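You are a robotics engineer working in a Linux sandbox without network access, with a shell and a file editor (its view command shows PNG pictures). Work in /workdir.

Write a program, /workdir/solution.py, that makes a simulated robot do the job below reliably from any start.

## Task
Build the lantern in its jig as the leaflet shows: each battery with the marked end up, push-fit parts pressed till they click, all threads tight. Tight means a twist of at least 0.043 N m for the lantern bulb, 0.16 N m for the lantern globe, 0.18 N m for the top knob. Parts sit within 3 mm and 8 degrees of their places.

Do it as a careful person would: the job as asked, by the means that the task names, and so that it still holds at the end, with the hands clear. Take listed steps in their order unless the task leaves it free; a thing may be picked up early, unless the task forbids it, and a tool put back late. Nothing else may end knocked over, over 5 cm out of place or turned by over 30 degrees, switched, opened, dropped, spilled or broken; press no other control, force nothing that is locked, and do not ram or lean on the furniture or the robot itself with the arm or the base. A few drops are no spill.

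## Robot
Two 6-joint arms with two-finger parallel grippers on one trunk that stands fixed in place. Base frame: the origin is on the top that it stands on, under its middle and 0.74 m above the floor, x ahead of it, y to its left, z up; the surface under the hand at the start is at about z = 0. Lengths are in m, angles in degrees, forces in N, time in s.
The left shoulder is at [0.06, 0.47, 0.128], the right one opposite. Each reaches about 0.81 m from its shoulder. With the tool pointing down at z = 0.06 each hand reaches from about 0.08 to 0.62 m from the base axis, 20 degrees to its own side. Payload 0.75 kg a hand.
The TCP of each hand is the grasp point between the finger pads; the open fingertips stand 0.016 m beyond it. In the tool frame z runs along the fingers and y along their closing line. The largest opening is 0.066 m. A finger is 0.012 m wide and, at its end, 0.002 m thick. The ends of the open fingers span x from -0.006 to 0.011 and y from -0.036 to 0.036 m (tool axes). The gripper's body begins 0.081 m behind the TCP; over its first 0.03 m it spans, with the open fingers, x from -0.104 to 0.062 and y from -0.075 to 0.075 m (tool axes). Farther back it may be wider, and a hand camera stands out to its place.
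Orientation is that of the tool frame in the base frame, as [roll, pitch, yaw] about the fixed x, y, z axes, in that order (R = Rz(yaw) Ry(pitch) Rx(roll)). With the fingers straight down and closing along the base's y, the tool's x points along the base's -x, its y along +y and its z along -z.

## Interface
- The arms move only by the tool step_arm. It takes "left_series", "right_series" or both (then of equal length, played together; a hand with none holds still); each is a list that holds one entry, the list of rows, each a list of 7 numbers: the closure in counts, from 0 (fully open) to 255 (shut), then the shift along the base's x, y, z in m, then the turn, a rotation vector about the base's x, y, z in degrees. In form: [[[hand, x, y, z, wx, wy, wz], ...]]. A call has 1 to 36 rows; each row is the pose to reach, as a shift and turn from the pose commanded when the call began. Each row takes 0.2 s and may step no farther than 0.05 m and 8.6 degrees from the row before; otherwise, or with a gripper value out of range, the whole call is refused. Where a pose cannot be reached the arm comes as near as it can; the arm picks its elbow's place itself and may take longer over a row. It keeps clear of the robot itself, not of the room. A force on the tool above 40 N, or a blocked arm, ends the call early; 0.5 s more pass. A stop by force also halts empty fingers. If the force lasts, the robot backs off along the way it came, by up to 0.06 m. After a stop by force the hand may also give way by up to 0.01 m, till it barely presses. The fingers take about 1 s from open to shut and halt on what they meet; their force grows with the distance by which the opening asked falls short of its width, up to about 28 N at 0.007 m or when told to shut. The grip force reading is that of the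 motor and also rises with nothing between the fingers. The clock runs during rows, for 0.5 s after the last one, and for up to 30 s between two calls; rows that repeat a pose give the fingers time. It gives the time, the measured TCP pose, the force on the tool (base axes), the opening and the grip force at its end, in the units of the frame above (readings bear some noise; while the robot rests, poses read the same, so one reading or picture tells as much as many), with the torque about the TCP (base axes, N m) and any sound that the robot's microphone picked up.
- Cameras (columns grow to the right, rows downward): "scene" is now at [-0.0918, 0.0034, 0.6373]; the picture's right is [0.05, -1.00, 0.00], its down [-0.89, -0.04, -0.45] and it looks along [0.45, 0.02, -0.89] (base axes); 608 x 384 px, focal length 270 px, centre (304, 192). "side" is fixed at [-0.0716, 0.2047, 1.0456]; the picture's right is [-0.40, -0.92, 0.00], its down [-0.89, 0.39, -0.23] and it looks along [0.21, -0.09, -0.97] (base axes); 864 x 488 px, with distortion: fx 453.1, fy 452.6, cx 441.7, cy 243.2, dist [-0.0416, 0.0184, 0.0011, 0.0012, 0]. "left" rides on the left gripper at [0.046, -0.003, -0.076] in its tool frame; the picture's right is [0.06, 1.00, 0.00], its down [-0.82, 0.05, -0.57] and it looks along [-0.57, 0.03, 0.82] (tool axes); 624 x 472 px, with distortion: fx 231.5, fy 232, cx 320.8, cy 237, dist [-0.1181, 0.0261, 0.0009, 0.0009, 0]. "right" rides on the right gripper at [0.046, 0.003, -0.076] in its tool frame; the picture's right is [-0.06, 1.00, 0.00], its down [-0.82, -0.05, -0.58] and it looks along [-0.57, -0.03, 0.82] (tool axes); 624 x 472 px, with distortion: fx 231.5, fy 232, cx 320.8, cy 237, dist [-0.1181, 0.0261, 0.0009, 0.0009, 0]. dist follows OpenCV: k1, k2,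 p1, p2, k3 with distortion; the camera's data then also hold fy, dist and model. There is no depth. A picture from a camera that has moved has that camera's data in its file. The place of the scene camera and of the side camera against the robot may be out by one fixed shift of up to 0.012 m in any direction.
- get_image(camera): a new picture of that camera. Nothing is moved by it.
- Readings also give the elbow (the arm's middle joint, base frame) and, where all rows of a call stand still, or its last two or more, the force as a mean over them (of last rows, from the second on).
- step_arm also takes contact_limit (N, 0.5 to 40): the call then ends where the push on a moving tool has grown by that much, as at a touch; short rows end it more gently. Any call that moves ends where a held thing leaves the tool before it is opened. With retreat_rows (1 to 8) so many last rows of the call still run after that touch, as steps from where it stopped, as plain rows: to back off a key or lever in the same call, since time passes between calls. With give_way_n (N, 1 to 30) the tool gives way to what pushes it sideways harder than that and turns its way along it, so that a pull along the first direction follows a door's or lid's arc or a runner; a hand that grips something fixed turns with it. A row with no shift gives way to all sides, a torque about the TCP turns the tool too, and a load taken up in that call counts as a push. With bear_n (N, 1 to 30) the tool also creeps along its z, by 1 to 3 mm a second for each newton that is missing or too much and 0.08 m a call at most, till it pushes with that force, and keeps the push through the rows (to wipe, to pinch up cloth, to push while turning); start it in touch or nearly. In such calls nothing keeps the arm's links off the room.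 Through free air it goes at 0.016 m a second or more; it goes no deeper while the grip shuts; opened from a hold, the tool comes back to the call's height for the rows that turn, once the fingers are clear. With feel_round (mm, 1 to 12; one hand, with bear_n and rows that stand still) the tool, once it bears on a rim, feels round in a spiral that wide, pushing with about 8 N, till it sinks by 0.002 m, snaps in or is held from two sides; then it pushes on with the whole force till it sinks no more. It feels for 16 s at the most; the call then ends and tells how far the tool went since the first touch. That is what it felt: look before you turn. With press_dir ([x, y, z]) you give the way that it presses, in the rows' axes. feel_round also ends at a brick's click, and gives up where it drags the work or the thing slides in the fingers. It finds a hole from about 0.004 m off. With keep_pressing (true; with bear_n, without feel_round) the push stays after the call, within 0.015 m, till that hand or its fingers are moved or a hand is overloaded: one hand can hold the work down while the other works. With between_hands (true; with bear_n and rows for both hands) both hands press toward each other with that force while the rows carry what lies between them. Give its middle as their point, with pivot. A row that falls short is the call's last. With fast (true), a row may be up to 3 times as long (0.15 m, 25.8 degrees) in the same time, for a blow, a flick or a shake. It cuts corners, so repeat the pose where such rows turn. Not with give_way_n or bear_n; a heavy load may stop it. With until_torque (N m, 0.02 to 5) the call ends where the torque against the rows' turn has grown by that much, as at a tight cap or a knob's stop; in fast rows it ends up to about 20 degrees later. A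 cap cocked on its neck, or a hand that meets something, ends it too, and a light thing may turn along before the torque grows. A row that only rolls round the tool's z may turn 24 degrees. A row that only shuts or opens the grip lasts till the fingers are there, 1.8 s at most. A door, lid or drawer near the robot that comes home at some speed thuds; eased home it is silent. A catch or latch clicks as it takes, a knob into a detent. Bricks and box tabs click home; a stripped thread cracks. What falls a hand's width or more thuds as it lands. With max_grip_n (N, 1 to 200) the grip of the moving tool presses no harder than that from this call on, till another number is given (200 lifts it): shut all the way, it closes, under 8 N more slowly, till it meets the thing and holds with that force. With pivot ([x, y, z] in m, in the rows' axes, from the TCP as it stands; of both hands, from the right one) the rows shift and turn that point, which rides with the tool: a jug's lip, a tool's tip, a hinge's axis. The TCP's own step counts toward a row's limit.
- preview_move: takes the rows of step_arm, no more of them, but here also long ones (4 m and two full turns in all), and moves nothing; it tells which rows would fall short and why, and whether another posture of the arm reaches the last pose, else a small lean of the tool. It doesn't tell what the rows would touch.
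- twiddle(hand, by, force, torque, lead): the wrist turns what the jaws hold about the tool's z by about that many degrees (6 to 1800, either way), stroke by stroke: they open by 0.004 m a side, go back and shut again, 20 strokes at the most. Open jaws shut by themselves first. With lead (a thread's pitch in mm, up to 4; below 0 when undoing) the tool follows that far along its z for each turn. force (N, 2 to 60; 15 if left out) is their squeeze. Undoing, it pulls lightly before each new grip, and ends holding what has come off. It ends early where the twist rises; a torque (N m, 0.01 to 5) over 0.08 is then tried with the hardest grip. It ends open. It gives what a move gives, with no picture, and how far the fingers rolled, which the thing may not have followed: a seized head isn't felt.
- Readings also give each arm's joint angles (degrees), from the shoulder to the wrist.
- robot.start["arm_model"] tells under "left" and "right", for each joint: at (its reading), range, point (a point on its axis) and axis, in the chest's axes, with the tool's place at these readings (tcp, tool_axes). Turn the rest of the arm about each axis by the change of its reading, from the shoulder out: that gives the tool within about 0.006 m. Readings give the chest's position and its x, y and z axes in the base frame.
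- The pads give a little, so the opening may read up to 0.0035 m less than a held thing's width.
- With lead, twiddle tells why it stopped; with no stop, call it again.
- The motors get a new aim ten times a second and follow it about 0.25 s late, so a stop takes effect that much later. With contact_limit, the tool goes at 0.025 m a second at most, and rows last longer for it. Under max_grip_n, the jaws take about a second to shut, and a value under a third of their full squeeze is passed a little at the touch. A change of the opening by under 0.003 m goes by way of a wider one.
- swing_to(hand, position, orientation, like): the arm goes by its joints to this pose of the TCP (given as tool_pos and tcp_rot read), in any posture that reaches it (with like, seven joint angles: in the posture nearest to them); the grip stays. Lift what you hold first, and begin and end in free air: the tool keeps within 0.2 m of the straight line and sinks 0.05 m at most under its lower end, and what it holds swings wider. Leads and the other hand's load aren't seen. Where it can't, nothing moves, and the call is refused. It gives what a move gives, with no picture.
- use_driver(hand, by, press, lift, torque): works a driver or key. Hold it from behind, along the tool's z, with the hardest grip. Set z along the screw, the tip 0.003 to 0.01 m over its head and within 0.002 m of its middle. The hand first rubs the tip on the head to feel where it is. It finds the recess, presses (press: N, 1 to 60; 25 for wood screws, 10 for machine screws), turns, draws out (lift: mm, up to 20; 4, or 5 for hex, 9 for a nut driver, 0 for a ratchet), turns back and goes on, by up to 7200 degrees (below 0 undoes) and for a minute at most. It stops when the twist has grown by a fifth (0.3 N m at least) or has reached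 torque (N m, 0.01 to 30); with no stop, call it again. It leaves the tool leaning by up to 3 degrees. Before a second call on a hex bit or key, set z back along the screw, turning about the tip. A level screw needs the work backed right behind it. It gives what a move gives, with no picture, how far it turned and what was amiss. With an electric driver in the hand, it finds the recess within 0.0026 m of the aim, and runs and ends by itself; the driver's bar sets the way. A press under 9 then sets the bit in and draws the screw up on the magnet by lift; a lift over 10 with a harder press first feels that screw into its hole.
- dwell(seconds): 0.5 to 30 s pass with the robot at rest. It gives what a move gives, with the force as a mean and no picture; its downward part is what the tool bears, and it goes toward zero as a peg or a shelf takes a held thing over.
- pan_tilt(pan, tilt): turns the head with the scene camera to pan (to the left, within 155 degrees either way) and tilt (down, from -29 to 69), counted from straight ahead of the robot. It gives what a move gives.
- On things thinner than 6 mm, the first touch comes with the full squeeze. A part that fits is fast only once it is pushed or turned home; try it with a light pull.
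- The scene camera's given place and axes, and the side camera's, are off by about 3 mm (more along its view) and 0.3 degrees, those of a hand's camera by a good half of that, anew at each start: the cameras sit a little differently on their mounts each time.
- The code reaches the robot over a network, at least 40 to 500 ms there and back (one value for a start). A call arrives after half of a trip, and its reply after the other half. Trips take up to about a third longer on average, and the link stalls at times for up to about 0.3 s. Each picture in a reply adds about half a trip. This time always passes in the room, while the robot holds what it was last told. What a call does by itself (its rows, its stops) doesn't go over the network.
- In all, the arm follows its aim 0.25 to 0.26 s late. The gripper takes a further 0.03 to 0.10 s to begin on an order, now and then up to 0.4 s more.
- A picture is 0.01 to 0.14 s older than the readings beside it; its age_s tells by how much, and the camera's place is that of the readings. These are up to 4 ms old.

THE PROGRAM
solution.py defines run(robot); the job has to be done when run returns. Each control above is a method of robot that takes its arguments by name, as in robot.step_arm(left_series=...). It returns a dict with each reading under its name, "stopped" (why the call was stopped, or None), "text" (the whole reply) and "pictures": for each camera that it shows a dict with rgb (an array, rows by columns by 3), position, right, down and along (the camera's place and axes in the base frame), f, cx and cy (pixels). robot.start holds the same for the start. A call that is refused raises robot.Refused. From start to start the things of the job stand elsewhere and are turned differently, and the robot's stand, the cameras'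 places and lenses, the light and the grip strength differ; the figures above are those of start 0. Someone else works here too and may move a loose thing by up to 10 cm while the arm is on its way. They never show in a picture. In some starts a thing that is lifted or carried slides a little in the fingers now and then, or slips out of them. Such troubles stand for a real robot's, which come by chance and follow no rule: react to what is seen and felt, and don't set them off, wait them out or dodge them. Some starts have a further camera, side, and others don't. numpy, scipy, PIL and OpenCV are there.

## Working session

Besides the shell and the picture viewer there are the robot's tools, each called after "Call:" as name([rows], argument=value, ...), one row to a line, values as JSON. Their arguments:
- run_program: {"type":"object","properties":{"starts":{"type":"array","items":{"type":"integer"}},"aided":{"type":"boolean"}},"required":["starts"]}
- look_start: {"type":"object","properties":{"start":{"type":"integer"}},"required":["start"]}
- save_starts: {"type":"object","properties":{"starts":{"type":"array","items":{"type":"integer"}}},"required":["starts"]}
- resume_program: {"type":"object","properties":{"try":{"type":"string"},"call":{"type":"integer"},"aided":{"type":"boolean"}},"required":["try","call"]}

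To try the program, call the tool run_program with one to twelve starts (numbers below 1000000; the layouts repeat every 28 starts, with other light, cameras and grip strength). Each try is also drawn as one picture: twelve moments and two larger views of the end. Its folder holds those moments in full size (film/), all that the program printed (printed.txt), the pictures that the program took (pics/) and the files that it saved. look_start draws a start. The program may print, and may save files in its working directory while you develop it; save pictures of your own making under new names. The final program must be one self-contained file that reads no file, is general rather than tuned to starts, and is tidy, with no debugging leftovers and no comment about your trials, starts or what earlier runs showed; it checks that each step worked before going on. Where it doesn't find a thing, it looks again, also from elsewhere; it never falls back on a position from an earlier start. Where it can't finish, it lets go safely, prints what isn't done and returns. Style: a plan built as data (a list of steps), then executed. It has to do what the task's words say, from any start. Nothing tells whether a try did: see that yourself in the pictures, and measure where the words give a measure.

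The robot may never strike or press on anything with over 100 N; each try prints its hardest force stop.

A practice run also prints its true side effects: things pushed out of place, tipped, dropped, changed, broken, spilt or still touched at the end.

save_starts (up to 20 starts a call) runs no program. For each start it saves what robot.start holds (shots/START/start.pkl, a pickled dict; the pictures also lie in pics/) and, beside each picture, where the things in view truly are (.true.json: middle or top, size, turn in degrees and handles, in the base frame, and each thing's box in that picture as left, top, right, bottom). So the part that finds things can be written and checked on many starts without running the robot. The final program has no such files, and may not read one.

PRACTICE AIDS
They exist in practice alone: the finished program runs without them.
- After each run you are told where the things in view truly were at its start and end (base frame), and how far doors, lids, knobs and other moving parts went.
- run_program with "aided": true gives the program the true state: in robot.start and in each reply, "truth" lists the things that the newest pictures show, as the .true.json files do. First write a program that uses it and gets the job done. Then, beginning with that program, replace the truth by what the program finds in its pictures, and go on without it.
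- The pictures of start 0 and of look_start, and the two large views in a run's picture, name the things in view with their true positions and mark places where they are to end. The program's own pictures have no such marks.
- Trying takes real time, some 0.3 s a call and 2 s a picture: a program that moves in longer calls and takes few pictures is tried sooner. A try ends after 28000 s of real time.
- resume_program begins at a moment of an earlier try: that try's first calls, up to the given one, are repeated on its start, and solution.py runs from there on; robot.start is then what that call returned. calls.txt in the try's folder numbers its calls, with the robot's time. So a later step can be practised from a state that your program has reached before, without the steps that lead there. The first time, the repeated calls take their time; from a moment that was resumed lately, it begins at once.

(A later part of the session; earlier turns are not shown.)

```bash
cd /workdir; cat src/i_scout.py src/j_route.py
```

```text
# Things are sought in rounds, so that those already found cannot pass for others.
ROUNDS = (('cover', 'hood', 'disc', 'rack', 'stand'), ('leaflet',), ('globe', 'battery', 'gasket', 'washer', 'knob'),
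          ('button', 'bulb', 'tube', 'cone', 'bar', 'handle'))
NEARLY_SYMMETRIC = {'cover': 90, 'hood': 90, 'rack': 180}
# Tool poses to calibrate in: the place from the base's foot; yaw from the arm's heading, lean and roll.
CALIBRATION = {
    'left': [(-0.05, -0.05, 0.19, 0, 0, 0), (0, 0.2, 0.24, -45, 45, 25), (-0.1, 0.05, 0.19, 45, 45, 0),
             (0.1, 0.2, 0.24, 0, 25, -25), (-0.1, 0, 0.19, 90, 45, 0), (-0.2, 0.15, 0.24, 0, 45, 25),
             (0, 0.1, 0.19, 0, 45, 0), (-0.1, 0.2, 0.24, 0, 45, -25)],
    'right': [(-0.05, -0.1, 0.24, 0, 25, 25), (-0.1, -0.1, 0.19, -45, 45, 0), (0.05, -0.25, 0.24, 45, 45, 0),
              (-0.05, -0.2, 0.24, 45, 45, -25), (0, -0.15, 0.24, -90, -25, 25), (-0.05, -0.05, 0.19, 0, 45, 0),
              (0.05, -0.25, 0.24, 0, 45, 25), (-0.15, -0.2, 0.24, 45, 25, -25)]}
ANY_PART = Body([slab((340, 650), 0, 125, 'table', at=(300, 0))], pose())


def with_contents(thing):
    return [thing] + [Thing(part, thing.where @ at) for part, at in CONTENTS.get(thing.kind, [])]


def best_views(body, views, others):
    """The few views that show most of a body."""
    def nearness(view):
        local = apply(inverse(view.where), body.ball[0])
        pixel = view.image_of(local)
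        return (local[2] > 0.03 and view.inside(pixel, 10) and pixel[1] < view.last_row) / np.linalg.norm(local)

    near = [view for view in sorted(views, key=nearness, reverse=True)[:7] if nearness(view)]
    return sorted(near, key=lambda view: -nearness(view) * len(Edges(view, body, others)) ** 2)[:3]


class Scout:
    """Finds the things and keeps track of where they are."""

    def __init__(self, cell):
        self.cell, self.missing, self.looks = cell, [], 0

    def begin(self, kinds):
        """Finds the base, calibrates both arms on it, and maps these kinds of things."""
        cell = self.cell
        cell.unsure = [ANY_PART, self.backdrop(0.49)]
        base = self.find_base()
        cell.things.append(base)
        cell.unsure = [ANY_PART, self.backdrop(base.where[0, 3] + 0.2)]
        views = self.calibrate(base)
        next_bench = [slab((270, 250), 0, 60, 'table', at=(380, -690)), slab((60, 220), 0, 280, 'white', at=(590, -760))]
        cell.fixtures.append(Body(next_bench, pose(Y * base.where[1, 3])))
        views += self.look_around(Chart(views, cell.obstacles()), 12)
        self.missing = [Thing(kind, base.where) for kind in kinds]
        self.search(list(self.missing), views, rounds=4, upright_only=True)
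        if not cell.all('leaflet'):
            cell.fixtures.append(cell.unsure[1])
        cell.unsure = []

    @staticmethod
    def backdrop(x):
        return Body([slab((20, 700), 0, 300, 'white')], pose((x, -0.1, 0), about(Y, 20)))

    def find_base(self):
        for pan, tilt in ((None, None), (10, 60), (30, 50), (-15, 50)):
            if pan is not None:
                for arm in self.cell.arms:
                    self.cell.park(arm)
                self.cell.robot.pan_tilt(pan=pan, tilt=tilt)
            view = self.cell.picture('scene', self.cell.arms)
            for _, spot in Chart([view], self.cell.fixtures[1:]).matches(Thing('base', pose()), range(-40, 41, 10), 3):
                fit = Fit(Thing('base', spot), [view], spread((8, 8, 6), (0.5, 0.5, 6)), reaches=(5, 4, 2.5, 2))
                if fit.count > 100 and fit.agreement > 0.75:
                    foot = view.eye + (fit.where[:3, 3] - view.eye) * view.eye[2] / (view.eye - fit.where[:3, 3])[2]
                    return Thing('base', upright(*foot[:2], heading(fit.where[:3, 0])))
        raise Trouble('the base is nowhere to be seen')

    def calibrate(self, base):
        cell, calibration, views = self.cell, Calibration(self.cell, base), []
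        for arm in cell.arms:
            cell.park(cell.other(arm))
            outward, taken = unit((base.where[:3, 3] - arm.link.shoulder) * (1, 1, 0)), 0
            for *offset, yaw, lean, roll in CALIBRATION[arm.name]:
                rot = tool_down(heading(outward) + yaw, lean, roll)
                tools = [pose(base.where[:3, 3] + offset - back * outward + up * Z, rot)
                         for back in (0, 0.04, 0.08, 0.12, 0.16) for up in (0, 0.02, 0.04, 0.07)]
                if cell.reach_any(arm, tools):
                    views.append(cell.look(arm))
                    taken += calibration.add(views[-1])
            if taken < 3:
                raise Trouble(f"the {arm.name} hand's camera does not recognise the base")
        for view in views:
            view.where = view.arm.camera_at(view.q)
        return views

    def look_at(self, point):
        """A view of a point of the table, from another side each time; None if no arm gets there."""
        cell = self.cell
        for arm in sorted(cell.arms, key=lambda arm: np.linalg.norm(point - arm.link.shoulder)):
            tools, outward = [], heading(point - arm.link.shoulder)
            for aside, lean, height in product(np.roll((0, 50, -50, 100, -100), -(self.looks % 3)), (0, 15, 30, 45), (0.27, 0.33)):
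                eye = point + about(Z, outward + aside) @ (-height * np.tan(np.radians(lean + 13)), 0, height)
                rot = tool_down(outward + aside, lean)
                tools.append(pose(eye - rot @ arm.mount[:3, 3], rot))
            if any(arm.posture(tool, margin=0.05) is not None for tool in tools):
                cell.park(cell.other(arm))
                if cell.reach_any(arm, tools):
                    return cell.look(arm)
        return None

    def look_around(self, chart, count, near=None, radius=0.1):
        """New views of the places that the chart knows least, above all round a point."""
        reach = np.min([np.linalg.norm(TABLE - arm.link.shoulder[:2], axis=-1) for arm in self.cell.arms], axis=0)
        wanted = np.float32((reach < 0.68) & IN_REACH)
        for body in chart.known:
            wanted *= distance_to(body, GROUND) > 0.01
        if near is not None:
            wanted *= np.exp(-0.5 * (np.linalg.norm(TABLE - near[:2], axis=-1) / radius) ** 2)
        views = []
        for _ in range(count):
            blind = cv2.GaussianBlur(wanted / (1 + (chart.weights[0] / 0.6) ** 2), (0, 0), 0.04 / PITCH) * (wanted > 0)
            if near is None and views and blind.max() < 0.3:
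                break
            point = GROUND[np.unravel_index(blind.argmax(), blind.shape)]
            wanted *= np.linalg.norm(GROUND - point, axis=-1) > 0.07
            view = self.look_at(point)
            if view:
                views.append(view)
                chart.add(view)
        return views

    def best_pose(self, kind, chart, views, upright_only):
        """The pose at which the views show a thing of this kind most clearly, or None."""
        known, spots = self.cell.obstacles(), []
        for rest, period in rests_of(kind)[:1 if upright_only else None]:
            yaws = range(-6, 7, 3) if kind == 'leaflet' else range(0, NEARLY_SYMMETRIC.get(kind, period) or 1, 10)
            spots += [(score, spot @ rest) for score, spot in chart.matches(Thing(kind, rest), yaws, 6) if score > 0.45]
        best, found = 0, None
        for score, where in sorted(spots, key=lambda spot: -spot[0]):
            body = group(with_contents(Thing(kind, where)))
            if score + 1 < best or any(distance_to(other, body.ball[0]) < 0 for other in known):
                continue
            chosen = best_views(body, views, known)
            fit = Fit(body, chosen, level_spread(where, (4, 4, 0.5), (0.3, 0.3, 5)), known, reaches=(8, 5, 3, 2))
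            clarity = fit.agreement * min(fit.count / 25, 1)
            if clarity > 0.55 and score + clarity > best:
                best, found = score + clarity, (fit.where, chosen)
        if found is None:
            return None
        twins = [found[0] @ pose(rot=about(Z, angle)) for angle in range(0, 360, NEARLY_SYMMETRIC.get(kind, 360))]
        return max(twins, key=lambda where: likeness(group(with_contents(Thing(kind, where))), found[1], known))

    def search(self, things, views, rounds, near=None, upright_only=False):
        """Puts missing things back on the map, with more views while any of them is not found."""
        cell = self.cell
        for attempt in range(rounds):
            for kinds in ROUNDS:
                wanted = [thing for thing in things if thing.kind in kinds and thing in self.missing]
                chart = Chart(views, cell.obstacles()) if wanted else None
                for thing in wanted:
                    where = self.best_pose(thing.kind, chart, views, upright_only)
                    if where is not None:
                        thing.where = where
                        self.missing.remove(thing)
                        cell.things += with_contents(thing)
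            if attempt == rounds - 1 or not any(thing in self.missing for thing in things):
                return
            self.looks += 1
            views = views + self.look_around(Chart(views, cell.obstacles()), 2 + attempt, near, 0.07 * (1 + attempt))

    def find_again(self, things, near, views=(), rounds=6):
        """Takes things off the map and looks for them, first round a point."""
        cell = self.cell
        for arm in cell.arms:
            cell.rise(arm, ANY_PART)
        for thing in things:
            if thing in cell.things:
                cell.things.remove(thing)
                self.missing.append(thing)
        cell.unsure = [ANY_PART]
        try:
            views = list(views) + self.look_around(Chart(views, cell.obstacles()), 2, near, 0.06)
            self.search(things, views, rounds, near)
        finally:
            cell.unsure = []

    def sighted(self, thing, views, where):
        """The pose close to where at which the views show a thing, or None."""
        others, body = self.cell.obstacles(thing), Body(thing.solids, where)
        lean = 2 if where[2, 2] > 0.9 and where[2, 3] > 3 * MM else 0.3
        for reach in (0, 25):
            start = swung_to_match(views[0], body, reach, others) if reach else None
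            prior = level_spread(where, (3 + reach / 3, 3 + reach / 3, 0.4), (lean, lean, 3 + reach / 3))
            fit = Fit(body, views, prior, others, start, (9, 6, 4, 2.5, 2))
            needed = 0.5 if likeness(Body(thing.solids, fit.where), views, others)[0] > 0.25 else 0.7
            if fit.count >= 12 and fit.agreement > needed + reach / 250:
                return fit.where
        return None

    def displaced(self, view):
        """The loose parts that a view should show, but doesn't."""
        gone = []
        for thing in self.cell.obstacles():
            if isinstance(thing, Thing) and thing.kind in PARTS and not thing.fitted:
                others = self.cell.obstacles(thing)
                match, pixels = likeness(thing, [view], others)
                if pixels > 300 and match < 0.35:
                    gone += [thing] * bool(Fit(thing, [view], level_spread(thing.where, 1.5, 1), others).agreement < 0.4)
        return gone

    def check(self, thing, view):
        """Measures a loose thing's place; it and its neighbours are sought if they have moved. Tells if all was well."""
        where = self.sighted(thing, [view], thing.where)
        if where is not None:
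            thing.where = where
        gone = [other for other in self.displaced(view) if other is not thing] + [thing] * (where is None)
        if gone:
            self.find_again(gone, gone[-1].where[:3, 3], [view])
        return not gone

    def track_lantern(self, view):
        """Follows the lantern as it shifts in its jig; returns the base's pose as this view has it."""
        members = self.cell.lantern()
        base = members[0]
        fit = Fit(group(members), [view], spread((0.6, 0.6, 0.1), (0.05, 0.05, 0.4)), self.cell.obstacles(*members))
        if fit.count < 40 or fit.agreement < 0.4:
            return base.where
        move = fit.where @ inverse(base.where)
        for member in members:
            member.where = move @ member.where
        return fit.seen_at[0]


# ---------------------------------------------------------------- choosing hands, holds and stops

LEANS = (0, 15, 30, 45, 52, 60, -15, -38, -45)
PAD = np.array([3, 0, 10]) * MM
TIP_CORNERS = np.array([(x, y, 16.3) for x in (-3.5, 10) for y in (-1, 1)]) * MM

Hold = namedtuple('Hold', 'in_hand lean cost')
Grasp = namedtuple('Grasp', 'arm number hold source target last cost')


def opening_for(kind, play):
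    return min((PARTS[kind].width + 2 * play) * MM, FULL_OPENING)


def holds_of(kind):
    """The ways to hold a part: from either end, straight or leaning about the fingers' closing line."""
    part, holds = PARTS[kind], []
    ends = [(pose(), part.tips)] + [(pose(Z * part.top * MM, OVER), part.under)] * bool(part.under)
    for (end, tips), yaw, lean in product(ends, part.yaws, LEANS):
        rot, (cos, sin) = tool_down(yaw, lean), np.abs(about(Z, lean)[:2, 0])
        pad = PAD * (lean != 0 or kind not in THREADS, 1, 1)
        tool = pose(Z * (tips + 6 * cos + 6.5 * sin) * MM - rot @ pad, rot)
        holds.append(Hold(inverse(end @ tool), lean, abs(lean) / 60 + 0.1 * (lean < 0)))
        short = 6.3 * sin + 7 * cos + 1.2 - (part.lying or np.inf)
        if short > 0 and not -30 < lean < 50:
            tool = shifted(tool, -X * np.sign(lean) * short * MM)
            holds.append(Hold(inverse(end @ tool), lean, holds[-1].cost + 0.3))
    return holds


class Place:
    """A pose in which a part can rest.

    entry: how far above it (mm) the part begins to slide in; clear: how far above it the part is free;
    leans: those allowed there; cost: of stopping there on the way.
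    """

    def __init__(self, where, entry=0.0, clear=0.0, leans=LEANS, cost=0.0):
        self.where, self.entry, self.clear, self.leans, self.cost = where, entry, max(entry, clear), leans, cost

    def posed(self, where):
        return Place(where, self.entry, self.clear)


class Router:
    """Finds the cheapest series of grasps that takes a thing to a place, if need be by way of stops."""

    def __init__(self, cell, thing):
        self.cell, self.thing, self.part = cell, thing, PARTS[thing.kind]
        self.holds = holds_of(thing.kind)

    def access(self, arm, place, hold, opening):
        """The risk of this hold at this place, and the equivalent pose of the part for which it is least."""
        heights = np.array([0, 5, 15, 35, max(60, place.clear + 25)])
        choices = []
        for angle in range(0, 360, self.part.period or 15):
            where = place.where @ pose(rot=about(Z, angle))
            tool = where @ inverse(hold.in_hand)
            if tool[2, 2] > -0.45 or abs(tool[2, 1]) > 0.3:
                continue
            if apply(tool, TIP_CORNERS * (1, opening / MM / 2, 1))[:, 2].min() < 0.8 * MM:
                continue
            low, high = (arm.posture(shifted(tool, Z * h * MM), margin=0.06) for h in heights[[0, -1]])
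            if low is not None and high is not None:
                strain = 0.03 * low[5] ** 2 + 0.1 * low[3] ** 2 + 0.4 * (low[4] < 0.4) + 0.4 * (high[2] < 0.6)
                choices.append((strain, angle, where, tool))
        best = np.inf, None
        for strain, _, where, tool in sorted(choices):
            risk = strain
            for height in heights:
                if risk >= best[0]:
                    break
                q = arm.posture(shifted(tool, Z * height * MM))
                room = -1 if q is None else self.cell.room(arm, [q], opening, [self.thing], grasping=True)[0] / MM
                risk += np.inf if room < 0.3 else 1.5 * max(0, 1 - room / min(7 + height / 4, 17)) ** 2
            if risk < best[0]:
                best = risk, where
        return best

    def table(self, place, play=6):
        """Cost and pose for every arm and hold that works at a place."""
        found = {}
        for arm, (number, hold) in product(self.cell.arms, enumerate(self.holds)):
            if hold.lean in place.leans:
                risk, where = self.access(arm, place, hold, opening_for(self.thing.kind, play))
                if where is not None:
                    found[arm, number] = risk + (hold.cost + self.thing.failures[arm, number] + 1) / 2, where
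        return found

    def free_spots(self):
        """The roomiest spots of the table: between the arms, and before the left one."""
        grid = np.mgrid[0.1:0.44:0.01, -0.16:0.4:0.01].reshape(2, -1).T
        bodies = self.cell.obstacles(self.thing)
        room = np.min([distance_to(body, np.c_[grid, np.full(len(grid), z)]) - z / 4
                       for body in bodies for z in (0.002, 0.08)], axis=0) - self.thing.ball[1]
        far = np.array([np.linalg.norm(grid - arm.link.shoulder[:2], axis=1) for arm in self.cell.arms])
        spots = []
        for reach in (far.max(axis=0), far.max(axis=0), far.max(axis=0) - 0.04, far.max(axis=0) - 0.08, far[0], far[0]):
            score = np.minimum(room, 0.04) - np.maximum(reach - 0.54, 0) - 0.02 * reach
            for spot in spots:
                score[np.linalg.norm(grid - spot, axis=1) < 0.04] = -1
            if room[score.argmax()] > 0.006:
                spots.append(grid[score.argmax()])
        return spots

    def stops(self):
        kind, part, stops = self.thing.kind, self.part, []
        for spot in self.free_spots():
            if kind != 'bar':
                stops.append(Place(upright(*spot), cost=1.5 * (kind in ('bulb', 'handle'))))
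            if kind == 'handle':
                stops += [Place(upright(*spot, yaw), cost=1.5) for yaw in (45, 90, 135)]
            if kind == 'battery':
                stops.append(Place(pose((*spot, part.top * MM), OVER)))
            if part.lying:
                lying = pose((-part.top / 2 * MM, 0, part.lying * MM), ON_SIDE)
                stops += [Place(upright(*spot, yaw) @ lying, cost=0.5) for yaw in range(0, 360, 45)]
        for rack in self.cell.all('rack'):
            for x, y in {'bar': BAR_HOLES, 'bulb': [BULB_HOLE]}.get(kind, []):
                where = rack.where @ pose((x * MM, y * MM, 6 * MM))
                if all(np.linalg.norm((t.where - where)[:2, 3]) > 0.015 for t in self.cell.things if t is not rack):
                    stops.append(Place(where, 14))
        return stops

    def source(self, goal):
        where = self.thing.where
        if np.linalg.norm((where - goal.where)[:2, 3]) < 0.01:
            return Place(where, clear=max(goal.clear - (where - goal.where)[2, 3] / MM, 0))
        return Place(where, 14 * (where[2, 2] > 0.9 and where[2, 3] > 3 * MM))

    def first_grasp(self, goal):
        """The grasp with which the best route begins, or None."""
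        source = self.source(goal)
        places, tables = [source, goal], [self.table(source), self.table(goal, 2.5)]
        if not all(tables):
            return None

        def leg(a, b):
            return min([(tables[a][key][0] + tables[b][key][0] + places[b].cost, order, key)
                        for order, key in enumerate(tables[a]) if key in tables[b]], default=(np.inf, 0, None))

        if leg(0, 1)[0] > 1.2 + sum(min(cost for cost, _ in table.values()) for table in tables):
            places += self.stops()
            tables += [self.table(place) for place in places[2:]]
        costs = np.array([[leg(a, b)[0] for b in range(len(places))] for a in range(len(places))])
        to_go = shortest_path(costs.T, indices=1)
        then = 1 + int(np.argmin((costs[0] + to_go)[1:]))
        cost, _, key = leg(0, then)
        if not np.isfinite(cost + to_go[then]):
            return None
        ends = [places[i].posed(tables[i][key][1]) for i in (0, then)]
        return Grasp(*key, self.holds[key[1]], *ends, then == 1, cost + to_go[then])
```

```bash
cd /workdir; cat src/k_leg.py src/l_screw.py src/m_fitter.py src/z_run.py
```

```text
# ---------------------------------------------------------------- carrying a part

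class Leg:
    """One hand takes a thing from one place to the next. Heights are in mm above that place."""

    def __init__(self, scout, thing, grasp):
        self.scout, self.cell, self.thing, self.grasp = scout, scout.cell, thing, grasp
        self.arm, self.part = grasp.arm, PARTS[thing.kind]
        self.place, self.goal, self.anchor = grasp.target, grasp.target.where, None

    def above(self, tool, bodies):
        """By how much a tool pose has to be raised for the fingertips to pass over some bodies."""
        return max(map(top_of, bodies)) - apply(tool, TIP_CORNERS * (1, FULL_OPENING / MM / 2, 1))[:, 2].min()

    def hover(self):
        """Brings the open hand over the thing and measures its place; tells whether it is still where it was."""
        arm, thing = self.arm, self.thing
        thing.where = expected = self.grasp.source.where
        tool = expected @ inverse(self.grasp.hold.in_hand)
        arm.aim_fingers(opening_for(thing.kind, 6))
        self.cell.travel(arm, arm.posture(shifted(tool, Z * (self.above(tool, [thing]) + 22 * MM))))
        return self.scout.check(thing, self.cell.look(arm)) and np.linalg.norm((thing.where - expected)[:3, 3]) < 6 * MM

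    def pick(self):
        arm, thing, hold = self.arm, self.thing, self.grasp.hold.in_hand
        tool = thing.where @ inverse(hold)
        rise = self.above(tool, [thing])
        arm.settle(shifted(tool, Z * (rise + 5 * MM)), across=1 * MM, height=3 * MM)
        if rise > 18 * MM:
            arm.straight(shifted(tool, Z * 4 * MM))
        arm.settle(tool, across=1 * MM, height=0.8 * MM)
        arm.grip(0, max_grip_n=200)
        if not arm.holds(thing.kind):
            raise Trouble(f'the fingers closed to {arm.width / MM:.0f} mm on the {thing.kind}')
        self.anchor = inverse(arm.tool) @ thing.where
        self.anchor[1, 3] -= apply(self.anchor, Z * apply(inverse(hold), PAD)[2])[1]
        arm.held, arm.in_hand = thing, self.anchor
        arm.straight(shifted(arm.tool, Z * max(35, self.grasp.source.clear + 12) * MM))
        self.measure_hold()

    def check_grip(self):
        if not self.arm.holds(self.thing.kind):
            raise Trouble(f'the {self.thing.kind} is no longer between the fingers')

    def measure_hold(self):
        """Finds how the thing lies in the hand, also if it has slid there; returns the view."""
        self.check_grip()
        arm, view = self.arm, self.cell.look(self.arm)
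        body, others = Body(self.thing.solids, arm.tool @ self.anchor), self.cell.obstacles()
        firm, loose = (carried(cov, inverse(pose(PAD)) @ self.anchor)
                       for cov in (spread((1.5, 1, 1), 1.5), spread((6, 1, 6), (2, 10, 2))))
        fit = Fit(body, [view.exact()], firm, others)
        if fit.agreement < 0.85:
            starts = body.where, swung_to_match(view, body, 35, others)
            slid = max((Fit(body, [view.exact()], loose, others, start, (14, 9, 6, 4, 2.5, 2)) for start in starts),
                       key=lambda fit: fit.support)
            if slid.support > 1.2 * fit.support and slid.agreement > 0.5:
                fit, self.anchor = slid, inverse(arm.tool) @ slid.where
        if fit.count > 15 and fit.agreement < 0.25:
            raise Trouble(f'the {self.thing.kind} does not lie in the hand as it should')
        arm.in_hand = inverse(arm.tool) @ fit.where
        return view

    @property
    def foot(self):
        """The point of the part's axis that arrives first."""
        return Z * self.part.top * MM * (1 - np.round(self.goal[2, 2])) / 2

    def tool_for(self, height):
        now = self.arm.in_hand
        if self.part.period:
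            return shifted(self.goal, Z * height * MM) @ inverse(now)
        rot = self.goal[:3, :3] @ self.grasp.hold.in_hand[:3, :3].T
        rot = swing(rot @ now[:3, 2], self.goal[:3, 2]) @ rot
        return pose(self.goal[:3, 3] + Z * height * MM - rot @ now[:3, 3], rot)

    def height(self):
        return (apply(self.arm.tool @ self.arm.in_hand, self.foot) - apply(self.goal, self.foot))[2] / MM

    def settle(self, level, **tolerances):
        self.check_grip()
        return self.arm.settle(self.tool_for(level), apply(self.arm.in_hand, self.foot), **tolerances)

    def carry(self):
        """Brings the thing to just above where it begins to slide in."""
        place = self.place
        self.cell.travel(self.arm, self.arm.posture(self.tool_for(place.clear + 18)))
        if place.clear > place.entry + 15:
            self.measure_hold()
        if place.entry:
            self.settle(place.clear + 8, across=1.5 * MM, height=3 * MM)
        if place.clear > place.entry + 5:
            self.arm.straight(self.tool_for(place.entry + 8))

    def align(self, on_lantern):
        """Measures the thing against its place, in one picture, and sets it right over it."""
        base = self.cell.all('base')[0]
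        seat = inverse(base.where) @ self.goal
        view = self.measure_hold()
        if on_lantern:
            view.hands.append(Body(self.thing.solids, self.arm.tool @ self.arm.in_hand))
            self.goal = self.scout.track_lantern(view) @ seat
        lowest = self.arm.posture(self.tool_for(0), self.arm.q)
        if lowest is None or self.cell.room(self.arm, [lowest], spare=[self.thing], grasping=True)[0] < -1.5 * MM:
            raise Trouble(f'the {self.thing.kind} cannot be set down as it lies in the hand')
        self.settle(self.place.entry + 2.5, across=(0.7 if self.place.entry else 2) * MM)

    def lower(self, end=0.0, snaps=False):
        """Lowers the thing till it rests at that height or snaps in; tells whether it did."""
        arm = self.arm
        arm.heard.discard('snap')
        aim = height = self.height()
        while not ('snap' in arm.heard if snaps else height < end + 1.5 and aim < end - 1):
            lag = height - aim
            if lag > (7.5 if snaps else 6) or np.linalg.norm(arm.force) > 27:
                return height < end + 2
            stride = 15 if height < self.place.entry - 2 and lag < 2.5 else 5 if lag < 1.5 else 2.5
            aim = max(aim - stride, min(aim - 2.5, end + 2))
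            arm.straight(self.tool_for(aim), free=False)
            height = self.height()
        return True

    def release(self, bodies):
        """Opens the fingers and lifts them clear of the thing and of these bodies."""
        arm, thing = self.arm, self.thing
        arm.held = None
        arm.grip(opening_for(thing.kind, 2.5 if self.place.entry else 5))
        arm.straight(shifted(arm.tool, Z * (self.above(arm.tool, [thing] + bodies) + 15 * MM)), free=False)

    def set_down(self):
        """Leaves the thing at a place on the table or in a holder."""
        self.carry()
        self.align(on_lantern=False)
        if not self.lower() and self.height() > max(self.place.entry - 4, 8):
            raise Trouble(f'the {self.thing.kind} meets something on its way down')
        self.thing.where = self.goal
        self.release([])
        self.scout.check(self.thing, self.cell.look(self.arm))

    def insert(self, end, snaps):
        """Takes the thing into its seat; where it sticks, it is lifted, measured anew and at last felt in."""
        self.carry()
        for attempt in range(4):
            self.align(on_lantern=True)
            if attempt > 1:
                self.arm.bear(8, feel_round=3)
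            if self.lower(end, snaps):
                return
            self.arm.straight(self.tool_for(self.place.entry + 8))
        raise Trouble(f'the {self.thing.kind} does not go in')

    def put_back(self):
        self.arm.straight(shifted(self.arm.tool, Z * np.clip(self.place.clear + 12 - self.height(), 5, 100) * MM))
        self.place, self.goal = self.grasp.source, self.grasp.source.where
        self.set_down()


# ---------------------------------------------------------------- threads

class Screwing:
    """Turns a part down its thread by strokes of the wrist, till the twist shows that it is tight."""

    def __init__(self, cell, arm, thing, seat):
        self.cell, self.arm, self.thing, self.seat = cell, arm, thing, seat
        self.part, self.thread = PARTS[thing.kind], THREADS[thing.kind]
        self.turned, self.idle = 0.0, [0.045]

    def stroke_left(self):
        return 166 - self.arm.link.sense * np.degrees(self.arm.command[5])

    def roll(self, degrees):
        """Turns the wrist alone; returns the twist beyond that of running free."""
        arm, count = self.arm, int(abs(degrees) / 20) + 1
        step = np.eye(6)[5] * arm.link.sense * np.radians(degrees) / count
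        arm.send([arm.command + step * (i + 1) for i in range(count)])
        return arm.twist - min(np.median(self.idle), 0.07)

    def height(self, further=0.0):
        """How far above its seat the part is, or will be after some more degrees."""
        return self.thread.mouth * max(1 - (self.turned + further) / self.thread.degrees, 0) * MM

    def tool(self, height):
        rot = self.arm.tool[:3, :3]
        return pose(self.seat[:3, 3] + Z * (height + (self.part.tips + 16) * MM), swing(rot[:, 2], -Z) @ rot)

    def begin(self):
        """The first stroke, with the hold that brought the part, if that is true to the axis."""
        arm, degrees = self.arm, min(self.stroke_left(), 270)
        if np.linalg.norm(arm.in_hand[:2, 3]) < 3 * MM and angle_between(arm.in_hand[:3, 2], -Z) < 4:
            arm.straight(shifted(arm.tool, Z * (self.height(degrees) - self.height() - 2.5 * MM)), free=False)
            self.roll(degrees)
            self.turned += degrees

    def regrip(self):
        """Lets go, turns the wrist back, and takes hold on the thread's axis."""
        arm, thing = self.arm, self.thing
        thing.where = shifted(self.seat, Z * self.height())
        arm.grip(opening_for(thing.kind, 5), max_grip_n=200)
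        if np.linalg.norm(arm.miss(self.tool(self.height()))) > 0.01:
            rise = (self.part.top - self.part.tips + 12) * MM
            place = self.tool(self.height() + rise)[:3, 3]
            self.cell.travel(arm, arm.posture(pose(place, tool_down(heading(place - arm.link.shoulder)))))
            arm.settle(self.tool(self.height() + rise - 8 * MM))
            arm.straight(self.tool(self.height() + 3 * MM))
        self.roll(self.stroke_left() - 330)
        arm.settle(self.tool(self.height() + 0.5 * MM), across=0.6 * MM)

    def squeeze(self, newtons, degrees):
        """Shuts the fingers and bears on the part for a turn by so many degrees."""
        arm = self.arm
        arm.grip(0, max_grip_n=newtons)
        if not arm.holds(self.thing.kind):
            raise Trouble(f'the fingers closed to {arm.width / MM:.0f} mm on the {self.thing.kind}')
        if degrees:
            arm.straight(shifted(arm.tool, Z * (self.height(degrees) - self.height() - 0.5 * MM)), free=False)

    def run_down(self):
        """Turns the part with a light grip till the twist rises."""
        while self.turned < 1.5 * self.thread.degrees + 720:
            self.regrip()
            self.squeeze(self.thread.squeeze, 330)
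            for _ in range(3):
                twist = self.roll(self.stroke_left() if self.stroke_left() < 115 else 110)
                self.turned += 110
                if twist > 0.05:
                    return
                self.idle.append(self.arm.twist)
        raise Trouble(f'the {self.thing.kind} does not get tight')

    def pull_tight(self):
        """Turns on in small steps with the hardest grip; tells whether the part got tight."""
        twists = []
        if self.stroke_left() < 90:
            self.regrip()
        self.squeeze(200, 0)
        while self.stroke_left() > 4 and (len(twists) < 8 or max(twists[-8:]) > 0.05):
            twists.append(self.roll(4))
            if twists[-1] > 1.25 * self.thread.torque + 0.04:
                return True
        return sum(twist > self.thread.torque + 0.02 for twist in twists) >= 3

    def finish(self):
        for _ in range(6):
            self.run_down()
            if self.pull_tight():
                self.thing.where = self.seat
                self.arm.grip(opening_for(self.thing.kind, 5))
                return
        raise Trouble(f'the {self.thing.kind} does not get tight')


# ---------------------------------------------------------------- carrying out the steps

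# seat: the part's place from the base's foot (mm); over: whether it goes in upside down;
# entry, clear: see Place; drop: how far it falls in by itself; snaps: whether it clicks home.
Step = namedtuple('Step', 'kind seat entry clear over drop snaps', defaults=(0, False, 0, False))
PRESS_POINTS = {'cover': (43, 0, 54.4), 'bar': (0, 0, 103.5), 'handle': (0, 0, 75.5)}


class Fitter:
    """Fits one part after the other, and puts right what goes wrong on the way."""

    def __init__(self, scout):
        self.scout, self.cell, self.leg, self.screwing = scout, scout.cell, None, None

    def seat(self, step, raised=0.0):
        return self.cell.all('base')[0].where @ pose((np.array(step.seat) + Z * raised) * MM, OVER if step.over else None)

    def carry_out(self, step):
        self.leg = self.screwing = None
        for _ in range(14):
            try:
                if self.advance(step):
                    return self.mend_snaps()
            except Trouble as trouble:
                print(f'{step.kind}: {trouble}')
                self.recover()
        raise Trouble(f'the {step.kind} could not be fitted')

    def advance(self, step):
        """Takes the part one leg further; tells whether it is fitted."""
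        if not self.screwing:
            leg = self.leg = Leg(self.scout, *self.choose(step))
            self.cell.park(self.cell.other(leg.arm))
            if not leg.hover():
                return False
            leg.pick()
            if not leg.grasp.last:
                leg.set_down()
                return False
            thread = THREADS.get(step.kind)
            leg.insert(thread.mouth if thread else 0, step.snaps)
            leg.thing.where = shifted(leg.goal, -Z * step.drop * MM)
            if thread:
                leg.arm.held, self.screwing = None, Screwing(self.cell, leg.arm, leg.thing, leg.goal)
                self.screwing.begin()
        if self.screwing:
            self.screwing.finish()
        self.leg.release(self.cell.lantern())
        return self.confirm(step)

    def choose(self, step):
        """The part that is best taken for a step, and the grasp to begin with."""
        def loose():
            return [thing for thing in self.cell.all(step.kind) if not thing.fitted]

        if not loose():
            wanted = [thing for thing in self.scout.missing if step.kind in [t.kind for t in with_contents(thing)]]
            self.scout.find_again(wanted, wanted[0].where[:3, 3], rounds=8)
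        upright_hold = step.kind in THREADS or step.drop
        goal = Place(self.seat(step, step.drop), step.entry, step.clear, [0] if upright_hold else LEANS)
        choices = []
        for thing in sorted(loose(), key=lambda thing: thing is not (self.leg and self.leg.thing)):
            grasp = Router(self.cell, thing).first_grasp(goal)
            choices += [(thing, grasp)] * bool(grasp)
            if grasp and self.leg:
                break
        if not choices:
            raise Trouble('no hand can bring it to its place' if loose() else 'it is nowhere to be seen')
        return min(choices, key=lambda choice: choice[1].cost)

    def confirm(self, step):
        """Looks whether the part sits in its seat; if it doesn't, it counts as loose again."""
        cell, arm, thing = self.cell, self.leg.arm, self.leg.thing
        seat, views = inverse(cell.all('base')[0].where) @ thing.where, [cell.look(arm)]
        for attempt in range(3):
            thing.where = self.scout.track_lantern(views[-1]) @ seat
            prior = level_spread(thing.where, (1.5, 1.5, 4), 3)
            fit = Fit(thing, [views[-1].exact()], prior, cell.obstacles(thing), reaches=(9, 6, 4, 2.5, 2))
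            thing.where = cell.all('base')[0].where @ seat
            if fit.count >= 12 and fit.agreement > 0.45 and np.linalg.norm(fit.step[:3]) < 3 * MM:
                thing.fitted = True
                return True
            self.scout.looks += 1
            views += filter(None, [self.scout.look_at(thing.where[:3, 3])])
        self.screwing = None
        self.scout.find_again([thing], thing.where[:3, 3], views)
        return False

    def recover(self):
        """After a trouble: a part still in the hand is put back, one that has left it is sought."""
        leg = self.leg
        if not leg:
            return
        arm, thing, carried_off = leg.arm, leg.thing, bool(leg.arm.held)
        for _ in range(3):
            try:
                arm.forget_command()
                if arm.held:
                    arm.grip(0)
                if arm.held and arm.holds(thing.kind):
                    thing.failures[arm, leg.grasp.number] += 1
                    return leg.put_back()
                arm.held = None
                arm.grip(max(arm.width, opening_for(thing.kind, 3) * (arm.width > 5 * MM)), max_grip_n=200)
                self.cell.rise(arm, ANY_PART)
                if carried_off:
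                    self.scout.find_again([thing], arm.tool[:3, 3])
                else:
                    thing.failures[arm, leg.grasp.number] += 0.5
                return
            except Trouble as trouble:
                print(f'{thing.kind}: {trouble}')

    def mend_snaps(self):
        """If something was heard to pop out, the push-fit parts are pressed home again."""
        if any('pop' in arm.heard for arm in self.cell.arms):
            for thing in reversed(self.cell.lantern()):
                if thing.kind in PRESS_POINTS:
                    self.press(apply(thing.where, np.array(PRESS_POINTS[thing.kind]) * MM))
            for arm in self.cell.arms:
                arm.heard.clear()

    def press(self, point):
        """Presses on a point with the shut fingertips, if a hand gets there."""
        cell = self.cell
        for arm, yaw in product(cell.arms, (0, 45, -45, 90, -90)):
            rot = tool_down(heading(point - arm.link.shoulder) + yaw)
            tool = pose(point - rot @ np.array([3, 0, 16.3]) * MM, rot)
            low, high = (arm.posture(shifted(tool, Z * up), margin=0.05) for up in (0.004, 0.035))
            if low is not None and high is not None and cell.room(arm, [low], 0.002, grasping=True)[0] > 1 * MM:
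                cell.park(cell.other(arm))
                arm.grip(0.002)
                cell.travel(arm, high)
                arm.settle(shifted(tool, Z * 4 * MM), across=1 * MM)
                arm.straight(shifted(tool, -Z * 1 * MM), free=False)
                arm.bear(14)
                arm.straight(shifted(tool, Z * 0.035), free=False)
                return

    def stand_clear(self):
        """Takes both hands away from the work, empty."""
        for arm in self.cell.arms:
            try:
                if arm.held:
                    self.recover()
                self.cell.park(arm)
            except Trouble as trouble:
                print(trouble)


# ---------------------------------------------------------------- the job

PLAN = [
    Step('battery', (-23, 23, 9.9), entry=36),
    Step('battery', (23, -23, 9.9), entry=36),
    Step('battery', (23, 23, 71.3), entry=36, over=True),
    Step('battery', (-23, -23, 71.3), entry=36, over=True),
    Step('disc', (0, 0, 70.8), entry=11.5),
    Step('cover', (0, 0, 38.5), entry=9, clear=50, snaps=True),
    Step('cone', (0, 0, 92.9), entry=29, drop=6),
    Step('button', (-43.3, 0, 92.9), entry=9, clear=15),
    Step('bulb', (0, 0, 117), entry=11),
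    Step('tube', (0, 0, 119.7), entry=8, clear=36),
    Step('gasket', (0, 0, 92.9), entry=14.5, clear=78),
    Step('globe', (0, 0, 100.5), entry=8, clear=70),
    *[Step('bar', (x, y, 92.9), entry=9.6, snaps=True) for x, y in POSTS],
    Step('hood', (0, 0, 189), entry=36),
    Step('washer', (0, 0, 207), entry=18),
    Step('knob', (0, 0, 215), entry=10),
    Step('handle', (0, 0, 195), entry=9, clear=40, snaps=True)]
ON_THE_TABLE = ['rack', 'stand', 'leaflet'] + [step.kind for step in PLAN if step.kind not in ('bar', 'handle')]


def run(robot):
    fitter, to_do = Fitter(Scout(Cell(robot))), list(PLAN)
    try:
        fitter.scout.begin(ON_THE_TABLE)
        while to_do:
            fitter.carry_out(to_do[0])
            to_do.pop(0)
    except Trouble as trouble:
        print(f'Stopped: {trouble}.')
    fitter.stand_clear()
    print('Not fitted: ' + ', '.join(step.kind for step in to_do) if to_do else 'The lantern is built.')
```

```bash
cd /workdir; cat rp.py mk.sh lg.sh x/log.py build.py; ls runs | tail -12; ls runs/034_start1 runs/034_start1/snap | head -60
```

```text
# offline replay helpers
from geo0 import *
import json,os
exec(compile(open('/workdir/src/z_run.py').read(),'z','exec')); exec(compile(open('/workdir/x/log.py').read(),'log','exec'))
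import builtins; print=builtins.print
NAMES = dict(battery='large battery', disc='contact disc', cone='reflector cone', tube='diffuser tube', gasket='globe gasket', hood='lantern hood', washer='sealing washer', cover='battery cover',
             button='switch button', bulb='lantern bulb', globe='lantern globe', bar='guard bar', knob='top knob', handle='carrying handle', rack='bar holder', stand='handle', base='lantern tub', leaflet='lantern leaflet')
class Fake(Proxy):
    offline=1
    def __init__(s): s.n=0; s.clock=0; s.truth=None; s.Refused=KeyError
    def get_image(s,camera): return dict(pictures={camera:picture(s.run,s.n)})
def pic_name(run,n):
    fs_=sorted((int(f.split('_')[0]),f[:-4]) for f in os.listdir(f'/workdir/runs/{run}/pics') if f.endswith(('left.png','right.png')))
    L=looks(run); return fs_[len(fs_)-len(L)+L.index(n)][1]
def picture(run,n):
    f=f'/workdir/runs/{run}/pics/'+pic_name(run,n); d=json.load(open(f+'.json')); d['rgb']=cv2.imread(f+'.png')[...,::-1]; return d
def state(run,name):
    DEV['robot']=r=Fake(); r.run=run; st=restore(f'/workdir/runs/{run}/snap/{name}.pkl'); r.truth=st['truth']; return st['fitter']
def looks(run): return sorted(int(f[:4]) for f in os.listdir(f'/workdir/runs/{run}/snap') if f[0].isdigit())
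def at(run,n,errors=None):
    """fitter as at look n, and that view"""
    F=state(run,'%04d'%n); cam=pic_name(run,n).split('_')[1]
    if errors:
        for a in F.cell.arms: a.error=errors[a.name]
    return F,F.cell.look(getattr(F.cell,cam))
def survey(run):
    F=state(run,'step00'); end=DEV['robot'].n; E={a.name:a.error for a in F.cell.arms}
    views=[at(run,n,E)[1] for n in looks(run) if n<=end]
    return state(run,'step00'),views
def crop(v,body,others=(),size=300,pad=14):
    e=Edges(v,body,others)
    if len(e)<2: return [np.zeros((9,9,3),np.uint8)]*2
    box=np.r_[e.pixels.min(0)-pad,e.pixels.max(0)+pad]
    return [draw(v,[],size/(box[2:]-box[:2]).max(),box),show(v,body,others,size=size,pad=pad)]
#!/bin/bash
# mk.sh [UNTIL] [RUN SNAP]  -> dev build
cd /workdir; echo > /tmp/opt.py
[ -n "$1" ] && echo "UNTIL = $1" >> /tmp/opt.py
[ -n "$2" ] && echo "RESUME = ('$2', '$3')" >> /tmp/opt.py
python3 build.py src/z_run.py /tmp/opt.py x/log.py
#!/bin/bash
# lg.sh RUN_start from to [width]
awk -v a=${2:-0} -v b=${3:-99999} '$1+0>=a && $1+0<=b' /workdir/runs/$1*/log.txt | grep -v "^ *[0-9]* cal " | sed 's/  */ /g; s/\[ /[/g; s/ \]/]/g; s/\. / /g; s/\.\]/]/g; s/-0 /0 /g' | cut -c1-${4:-170}


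# ================================================================ dev harness
import pickle, time, io, os, glob, traceback, builtins
np.set_printoptions(precision=1, suppress=True, linewidth=220)
DEV = dict(fitter=None, robot=None, step=0, log=None, fits=[], t0=time.time())
def note(*a):
    r = DEV['robot']
    if DEV['log'] is None: DEV['log'] = open('log.txt', 'w', buffering=1) if r and not getattr(r, 'offline', 0) else __import__('sys').stdout
    builtins.print('%4d' % (r.n if r else 0), *a, file=DEV['log'])
def print(*a):
    note('PRINT', *a); builtins.print(DEV['robot'].n if DEV['robot'] else '', *a)
class Proxy:
    offline = 0
    def __init__(s, robot, n=0): s.robot, s.n, s.start, s.Refused, s.clock, s.truth = robot, n, robot.start, robot.Refused, 0, None
    def __getattr__(s, name):
        def call(**kw):
            r = getattr(s.robot, name)(**kw); s.n += 1; s.clock = r.get('clock', s.clock)
            if name != 'get_image':
                extra = [l for l in r['text'].split('\n') if l and not l.startswith(('clock', 'left_', 'right_', 'chest', 'head', 'left joints', 'right joints', 'stops so far'))]
                if extra: note('   >>', ' | '.join(extra)[:260])
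            elif 'truth' in r:
                tr = r['truth']; s.truth = tr['things'] if isinstance(tr, dict) else tr
            return r
        return call
class Pk(pickle.Pickler):
    def persistent_id(s, o):
        if isinstance(o, Proxy): return ('robot',)
        if isinstance(o, type) and globals().get(o.__name__) is o and o.__module__ not in ('collections', 'builtins'): return ('cls', o.__name__)
        if isinstance(o, Prism):
            for k, v in SHAPES.items():
                for i, x in enumerate(v):
                    if x is o: return ('solid', k, i)
class Unpk(pickle.Unpickler):
    def persistent_load(s, p):
        if p[0] == 'solid': return SHAPES[p[1]][min(p[2], len(SHAPES[p[1]]) - 1)]
        return DEV['robot'] if p[0] == 'robot' else globals()[p[1]]
def snapshot(name):
    if getattr(DEV['robot'], 'offline', 0): return
    os.makedirs('snap', exist_ok=True); r = DEV['robot']
    with open('snap/%s.pkl' % name, 'wb') as f: Pk(f).dump(dict(fitter=DEV['fitter'], n=r.n, step=DEV['step'], truth=r.truth, fits=DEV['fits']))
def restore(path):
    st = Unpk(open(path, 'rb')).load(); DEV.update(fitter=st['fitter'], step=st['step']); DEV['robot'].n = st['n']
    for t in st['fitter'].cell.things + st['fitter'].scout.missing:
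        t.solids = list(SHAPES[t.kind]); t.__dict__.pop('extent', None)
    return st
def hook(cls, name, after=None, before=None):
    f = getattr(cls, name)
    def g(self, *a, **k):
        pre = before(self, *a, **k) if before else None; c0 = time.process_time()
        out = f(self, *a, **k); DEV['cpu'] = time.process_time() - c0
        if after: after(self, out, pre, *a, **k)
        return out
    setattr(cls, name, g)
LAST = []
def _fit(self, out, pre, body, views, *a, **k):
    self.first = body.where.copy(); LAST.append(self); del LAST[:-12]
hook(Fit, '__init__', _fit)
def fs(f, rot=None):
    rot = f.first[:3, :3] if rot is None else rot
    return '%s%s a%.2f/%d' % (rot @ f.step[:3] / MM, np.degrees(rot @ f.step[3:]), f.agreement, f.count)
def clr(self, *a, **k): LAST.clear()
def xyz(w): return '%s t%.0f y%.0f' % (np.round(w[:3, 3] / MM), angle_between(w[:3, 2], Z), heading(w[:3, 0] if abs(w[2, 2]) > .7 else w[:3, 2]))
hook(Cell, 'look', lambda s, v, p, arm: snapshot('%04d' % DEV['robot'].n))
hook(Calibration, 'add', lambda s, ok, p, v: note('cal', v.arm.name, ok, fs(LAST[-1]), np.round(getattr(s, 'misfits', [0])[-1], 1)))
hook(Scout, 'calibrate', lambda s, o, p, b: note('errors', *[(np.degrees(a.error[:7]), a.error[7:10] / MM) for a in s.cell.arms], xyz(b.where)))
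hook(Scout, 'look_at', lambda s, v, p, pt: note('look_at', pt / MM, v and v.arm.name))
hook(Scout, 'best_pose', lambda s, w, p, kind, *a: note('best', kind, None if w is None else xyz(w), 'cpu %.0f' % DEV['cpu']))
hook(Scout, 'find_again', None, lambda s, things, near, *a, **k: note('FIND', [t.kind for t in things], near / MM))
hook(Scout, 'sighted', lambda s, w, p, t, *a: note(' sighted', t.kind, w is not None, *map(fs, LAST)), clr)
hook(Scout, 'displaced', lambda s, g, p, v: (g or LAST) and note(' displaced', [t.kind for t in g], *[xyz(f.first) + fs(f) for f in LAST]), clr)
hook(Scout, 'track_lantern', lambda s, w, p, v: note(' lantern', fs(LAST[-1]), 'seen', (w - s.cell.all('base')[0].where)[:3, 3] / MM))
hook(Fitter, 'choose', lambda s, o, p, st: note('LEG', o[0].kind, o[1].arm.name, 'hold', o[1].number, 'lean', o[1].hold.lean, 'cost %.1f' % o[1].cost, xyz(o[1].source.where), '->', 'SEAT' if o[1].last else xyz(o[1].target.where), 'cpu %.0f' % DEV['cpu']))
def _hold(s, v, p):
    d = inverse(s.grasp.hold.in_hand); rel = s.arm.in_hand @ d
    note(' hold', (apply(rel, PAD) - PAD) / MM, np.degrees(turn_of(rel[:3, :3])), 'SLID' * (s.anchor is not p), *['a%.2f/%d' % (f.agreement, f.count) for f in LAST], 'w %.1f' % (s.arm.width / MM))
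hook(Leg, 'measure_hold', _hold, lambda s: (LAST.clear(), s.anchor)[1])
def off(s): return (apply(s.arm.tool @ s.arm.in_hand, s.foot) - apply(s.goal, s.foot)) / MM
hook(Leg, 'align', lambda s, o, p, **k: note(' aligned', off(s), 'F', s.arm.force))
TRACE = []
_straight = Arm.straight
def straight(self, tool, pace=1.0, free=True):
    _straight(self, tool, pace, free)
    if not free: TRACE.append('%.1f:%.0fN' % (self.miss(tool)[2] / -MM, self.force[2]))
Arm.straight = straight
hook(Leg, 'lower', lambda s, o, p, *a: note(' lower', o, off(s), 'lags', *TRACE, s.arm.heard or ''), lambda s, *a: TRACE.clear())
hook(Fitter, 'confirm', lambda s, o, p, st: note(' confirm', o, fs(LAST[-1])))
hook(Fitter, 'press', lambda s, o, p, pt: note(' press', pt / MM))
TW = []
hook(Screwing, 'roll', lambda s, o, p, d: d > 0 and TW.append('%.0f:%.2f' % (d, o)))
def _tw(s, o, p): note(' screw', s.turned, o, 'idle %.3f' % np.median(s.idle), *TW); TW.clear()
hook(Screwing, 'run_down', _tw); hook(Screwing, 'pull_tight', _tw)
def _step(s, st):
    snapshot('step%02d' % DEV['step']); note('== STEP', DEV['step'], st.kind, 'clock %.0f real %.0f cpu %.0f' % (DEV['robot'].clock, time.time() - DEV['t0'], time.process_time()))
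def _done(s, *a): DEV['step'] += 1
hook(Fitter, 'carry_out', _done, _step)
RESUME, UNTIL = globals().get('RESUME'), globals().get('UNTIL', 99)
def run(robot):
    DEV['robot'] = robot = Proxy(robot)
    try:
        if RESUME:
            restore(glob.glob('/workdir/runs/%s/snap/%s.pkl' % RESUME)[0]); fitter = DEV['fitter']
            for a in fitter.cell.arms: c = a.command; a.read(robot.start)
        else:
            DEV['fitter'] = fitter = Fitter(Scout(Cell(robot)))
            fitter.scout.begin(ON_THE_TABLE); note('missing', [t.kind for t in fitter.scout.missing])
        for step in PLAN[DEV['step']:UNTIL]: fitter.carry_out(step)
    except Trouble as trouble:
        print('Stopped:', trouble)
    except Exception:
        note(traceback.format_exc()); builtins.print(traceback.format_exc()[-300:]); return
    snapshot('end'); fitter.stand_clear()
    print('steps done', DEV['step'], 'clock %.0f real %.0f cpu %.0f' % (robot.clock, time.time() - DEV['t0'], time.process_time()))
import sys,glob,os
def build(*extra,out='/workdir/solution.py'):
    s=''.join(open(f).read() for f in sorted(glob.glob('/workdir/src/[a-y]_*.py')))
    for f in extra or ['/workdir/src/z_run.py']: s+=open(f).read()
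    compile(s,out,'exec'); open(out,'w').write(s); print('built',len(s.split('\n')),'lines')
if __name__=='__main__': build(*sys.argv[1:])
032_start1
032_start11
032_start13
032_start18
032_start22
032_start9
033_start1
033_start2
034_start1
034_start2
034_start3
034_start4
runs/034_start1:
calls.txt
film
film.png
log.txt
pics
printed.txt
snap
solution.py

runs/034_start1/snap:
0004.pkl
0006.pkl
0008.pkl
0010.pkl
0012.pkl
0014.pkl
0016.pkl
0018.pkl
0021.pkl
0023.pkl
0025.pkl
0027.pkl
0029.pkl
0031.pkl
0033.pkl
0035.pkl
0037.pkl
0039.pkl
0042.pkl
0044.pkl
0046.pkl
0049.pkl
0051.pkl
0054.pkl
0057.pkl
0060.pkl
0063.pkl
0066.pkl
0068.pkl
0071.pkl
0074.pkl
0076.pkl
0078.pkl
0085.pkl
0088.pkl
0100.pkl
0102.pkl
0110.pkl
0113.pkl
0127.pkl
0129.pkl
0136.pkl
0138.pkl
0148.pkl
0157.pkl
0160.pkl
0162.pkl
0164.pkl
0173.pkl
```

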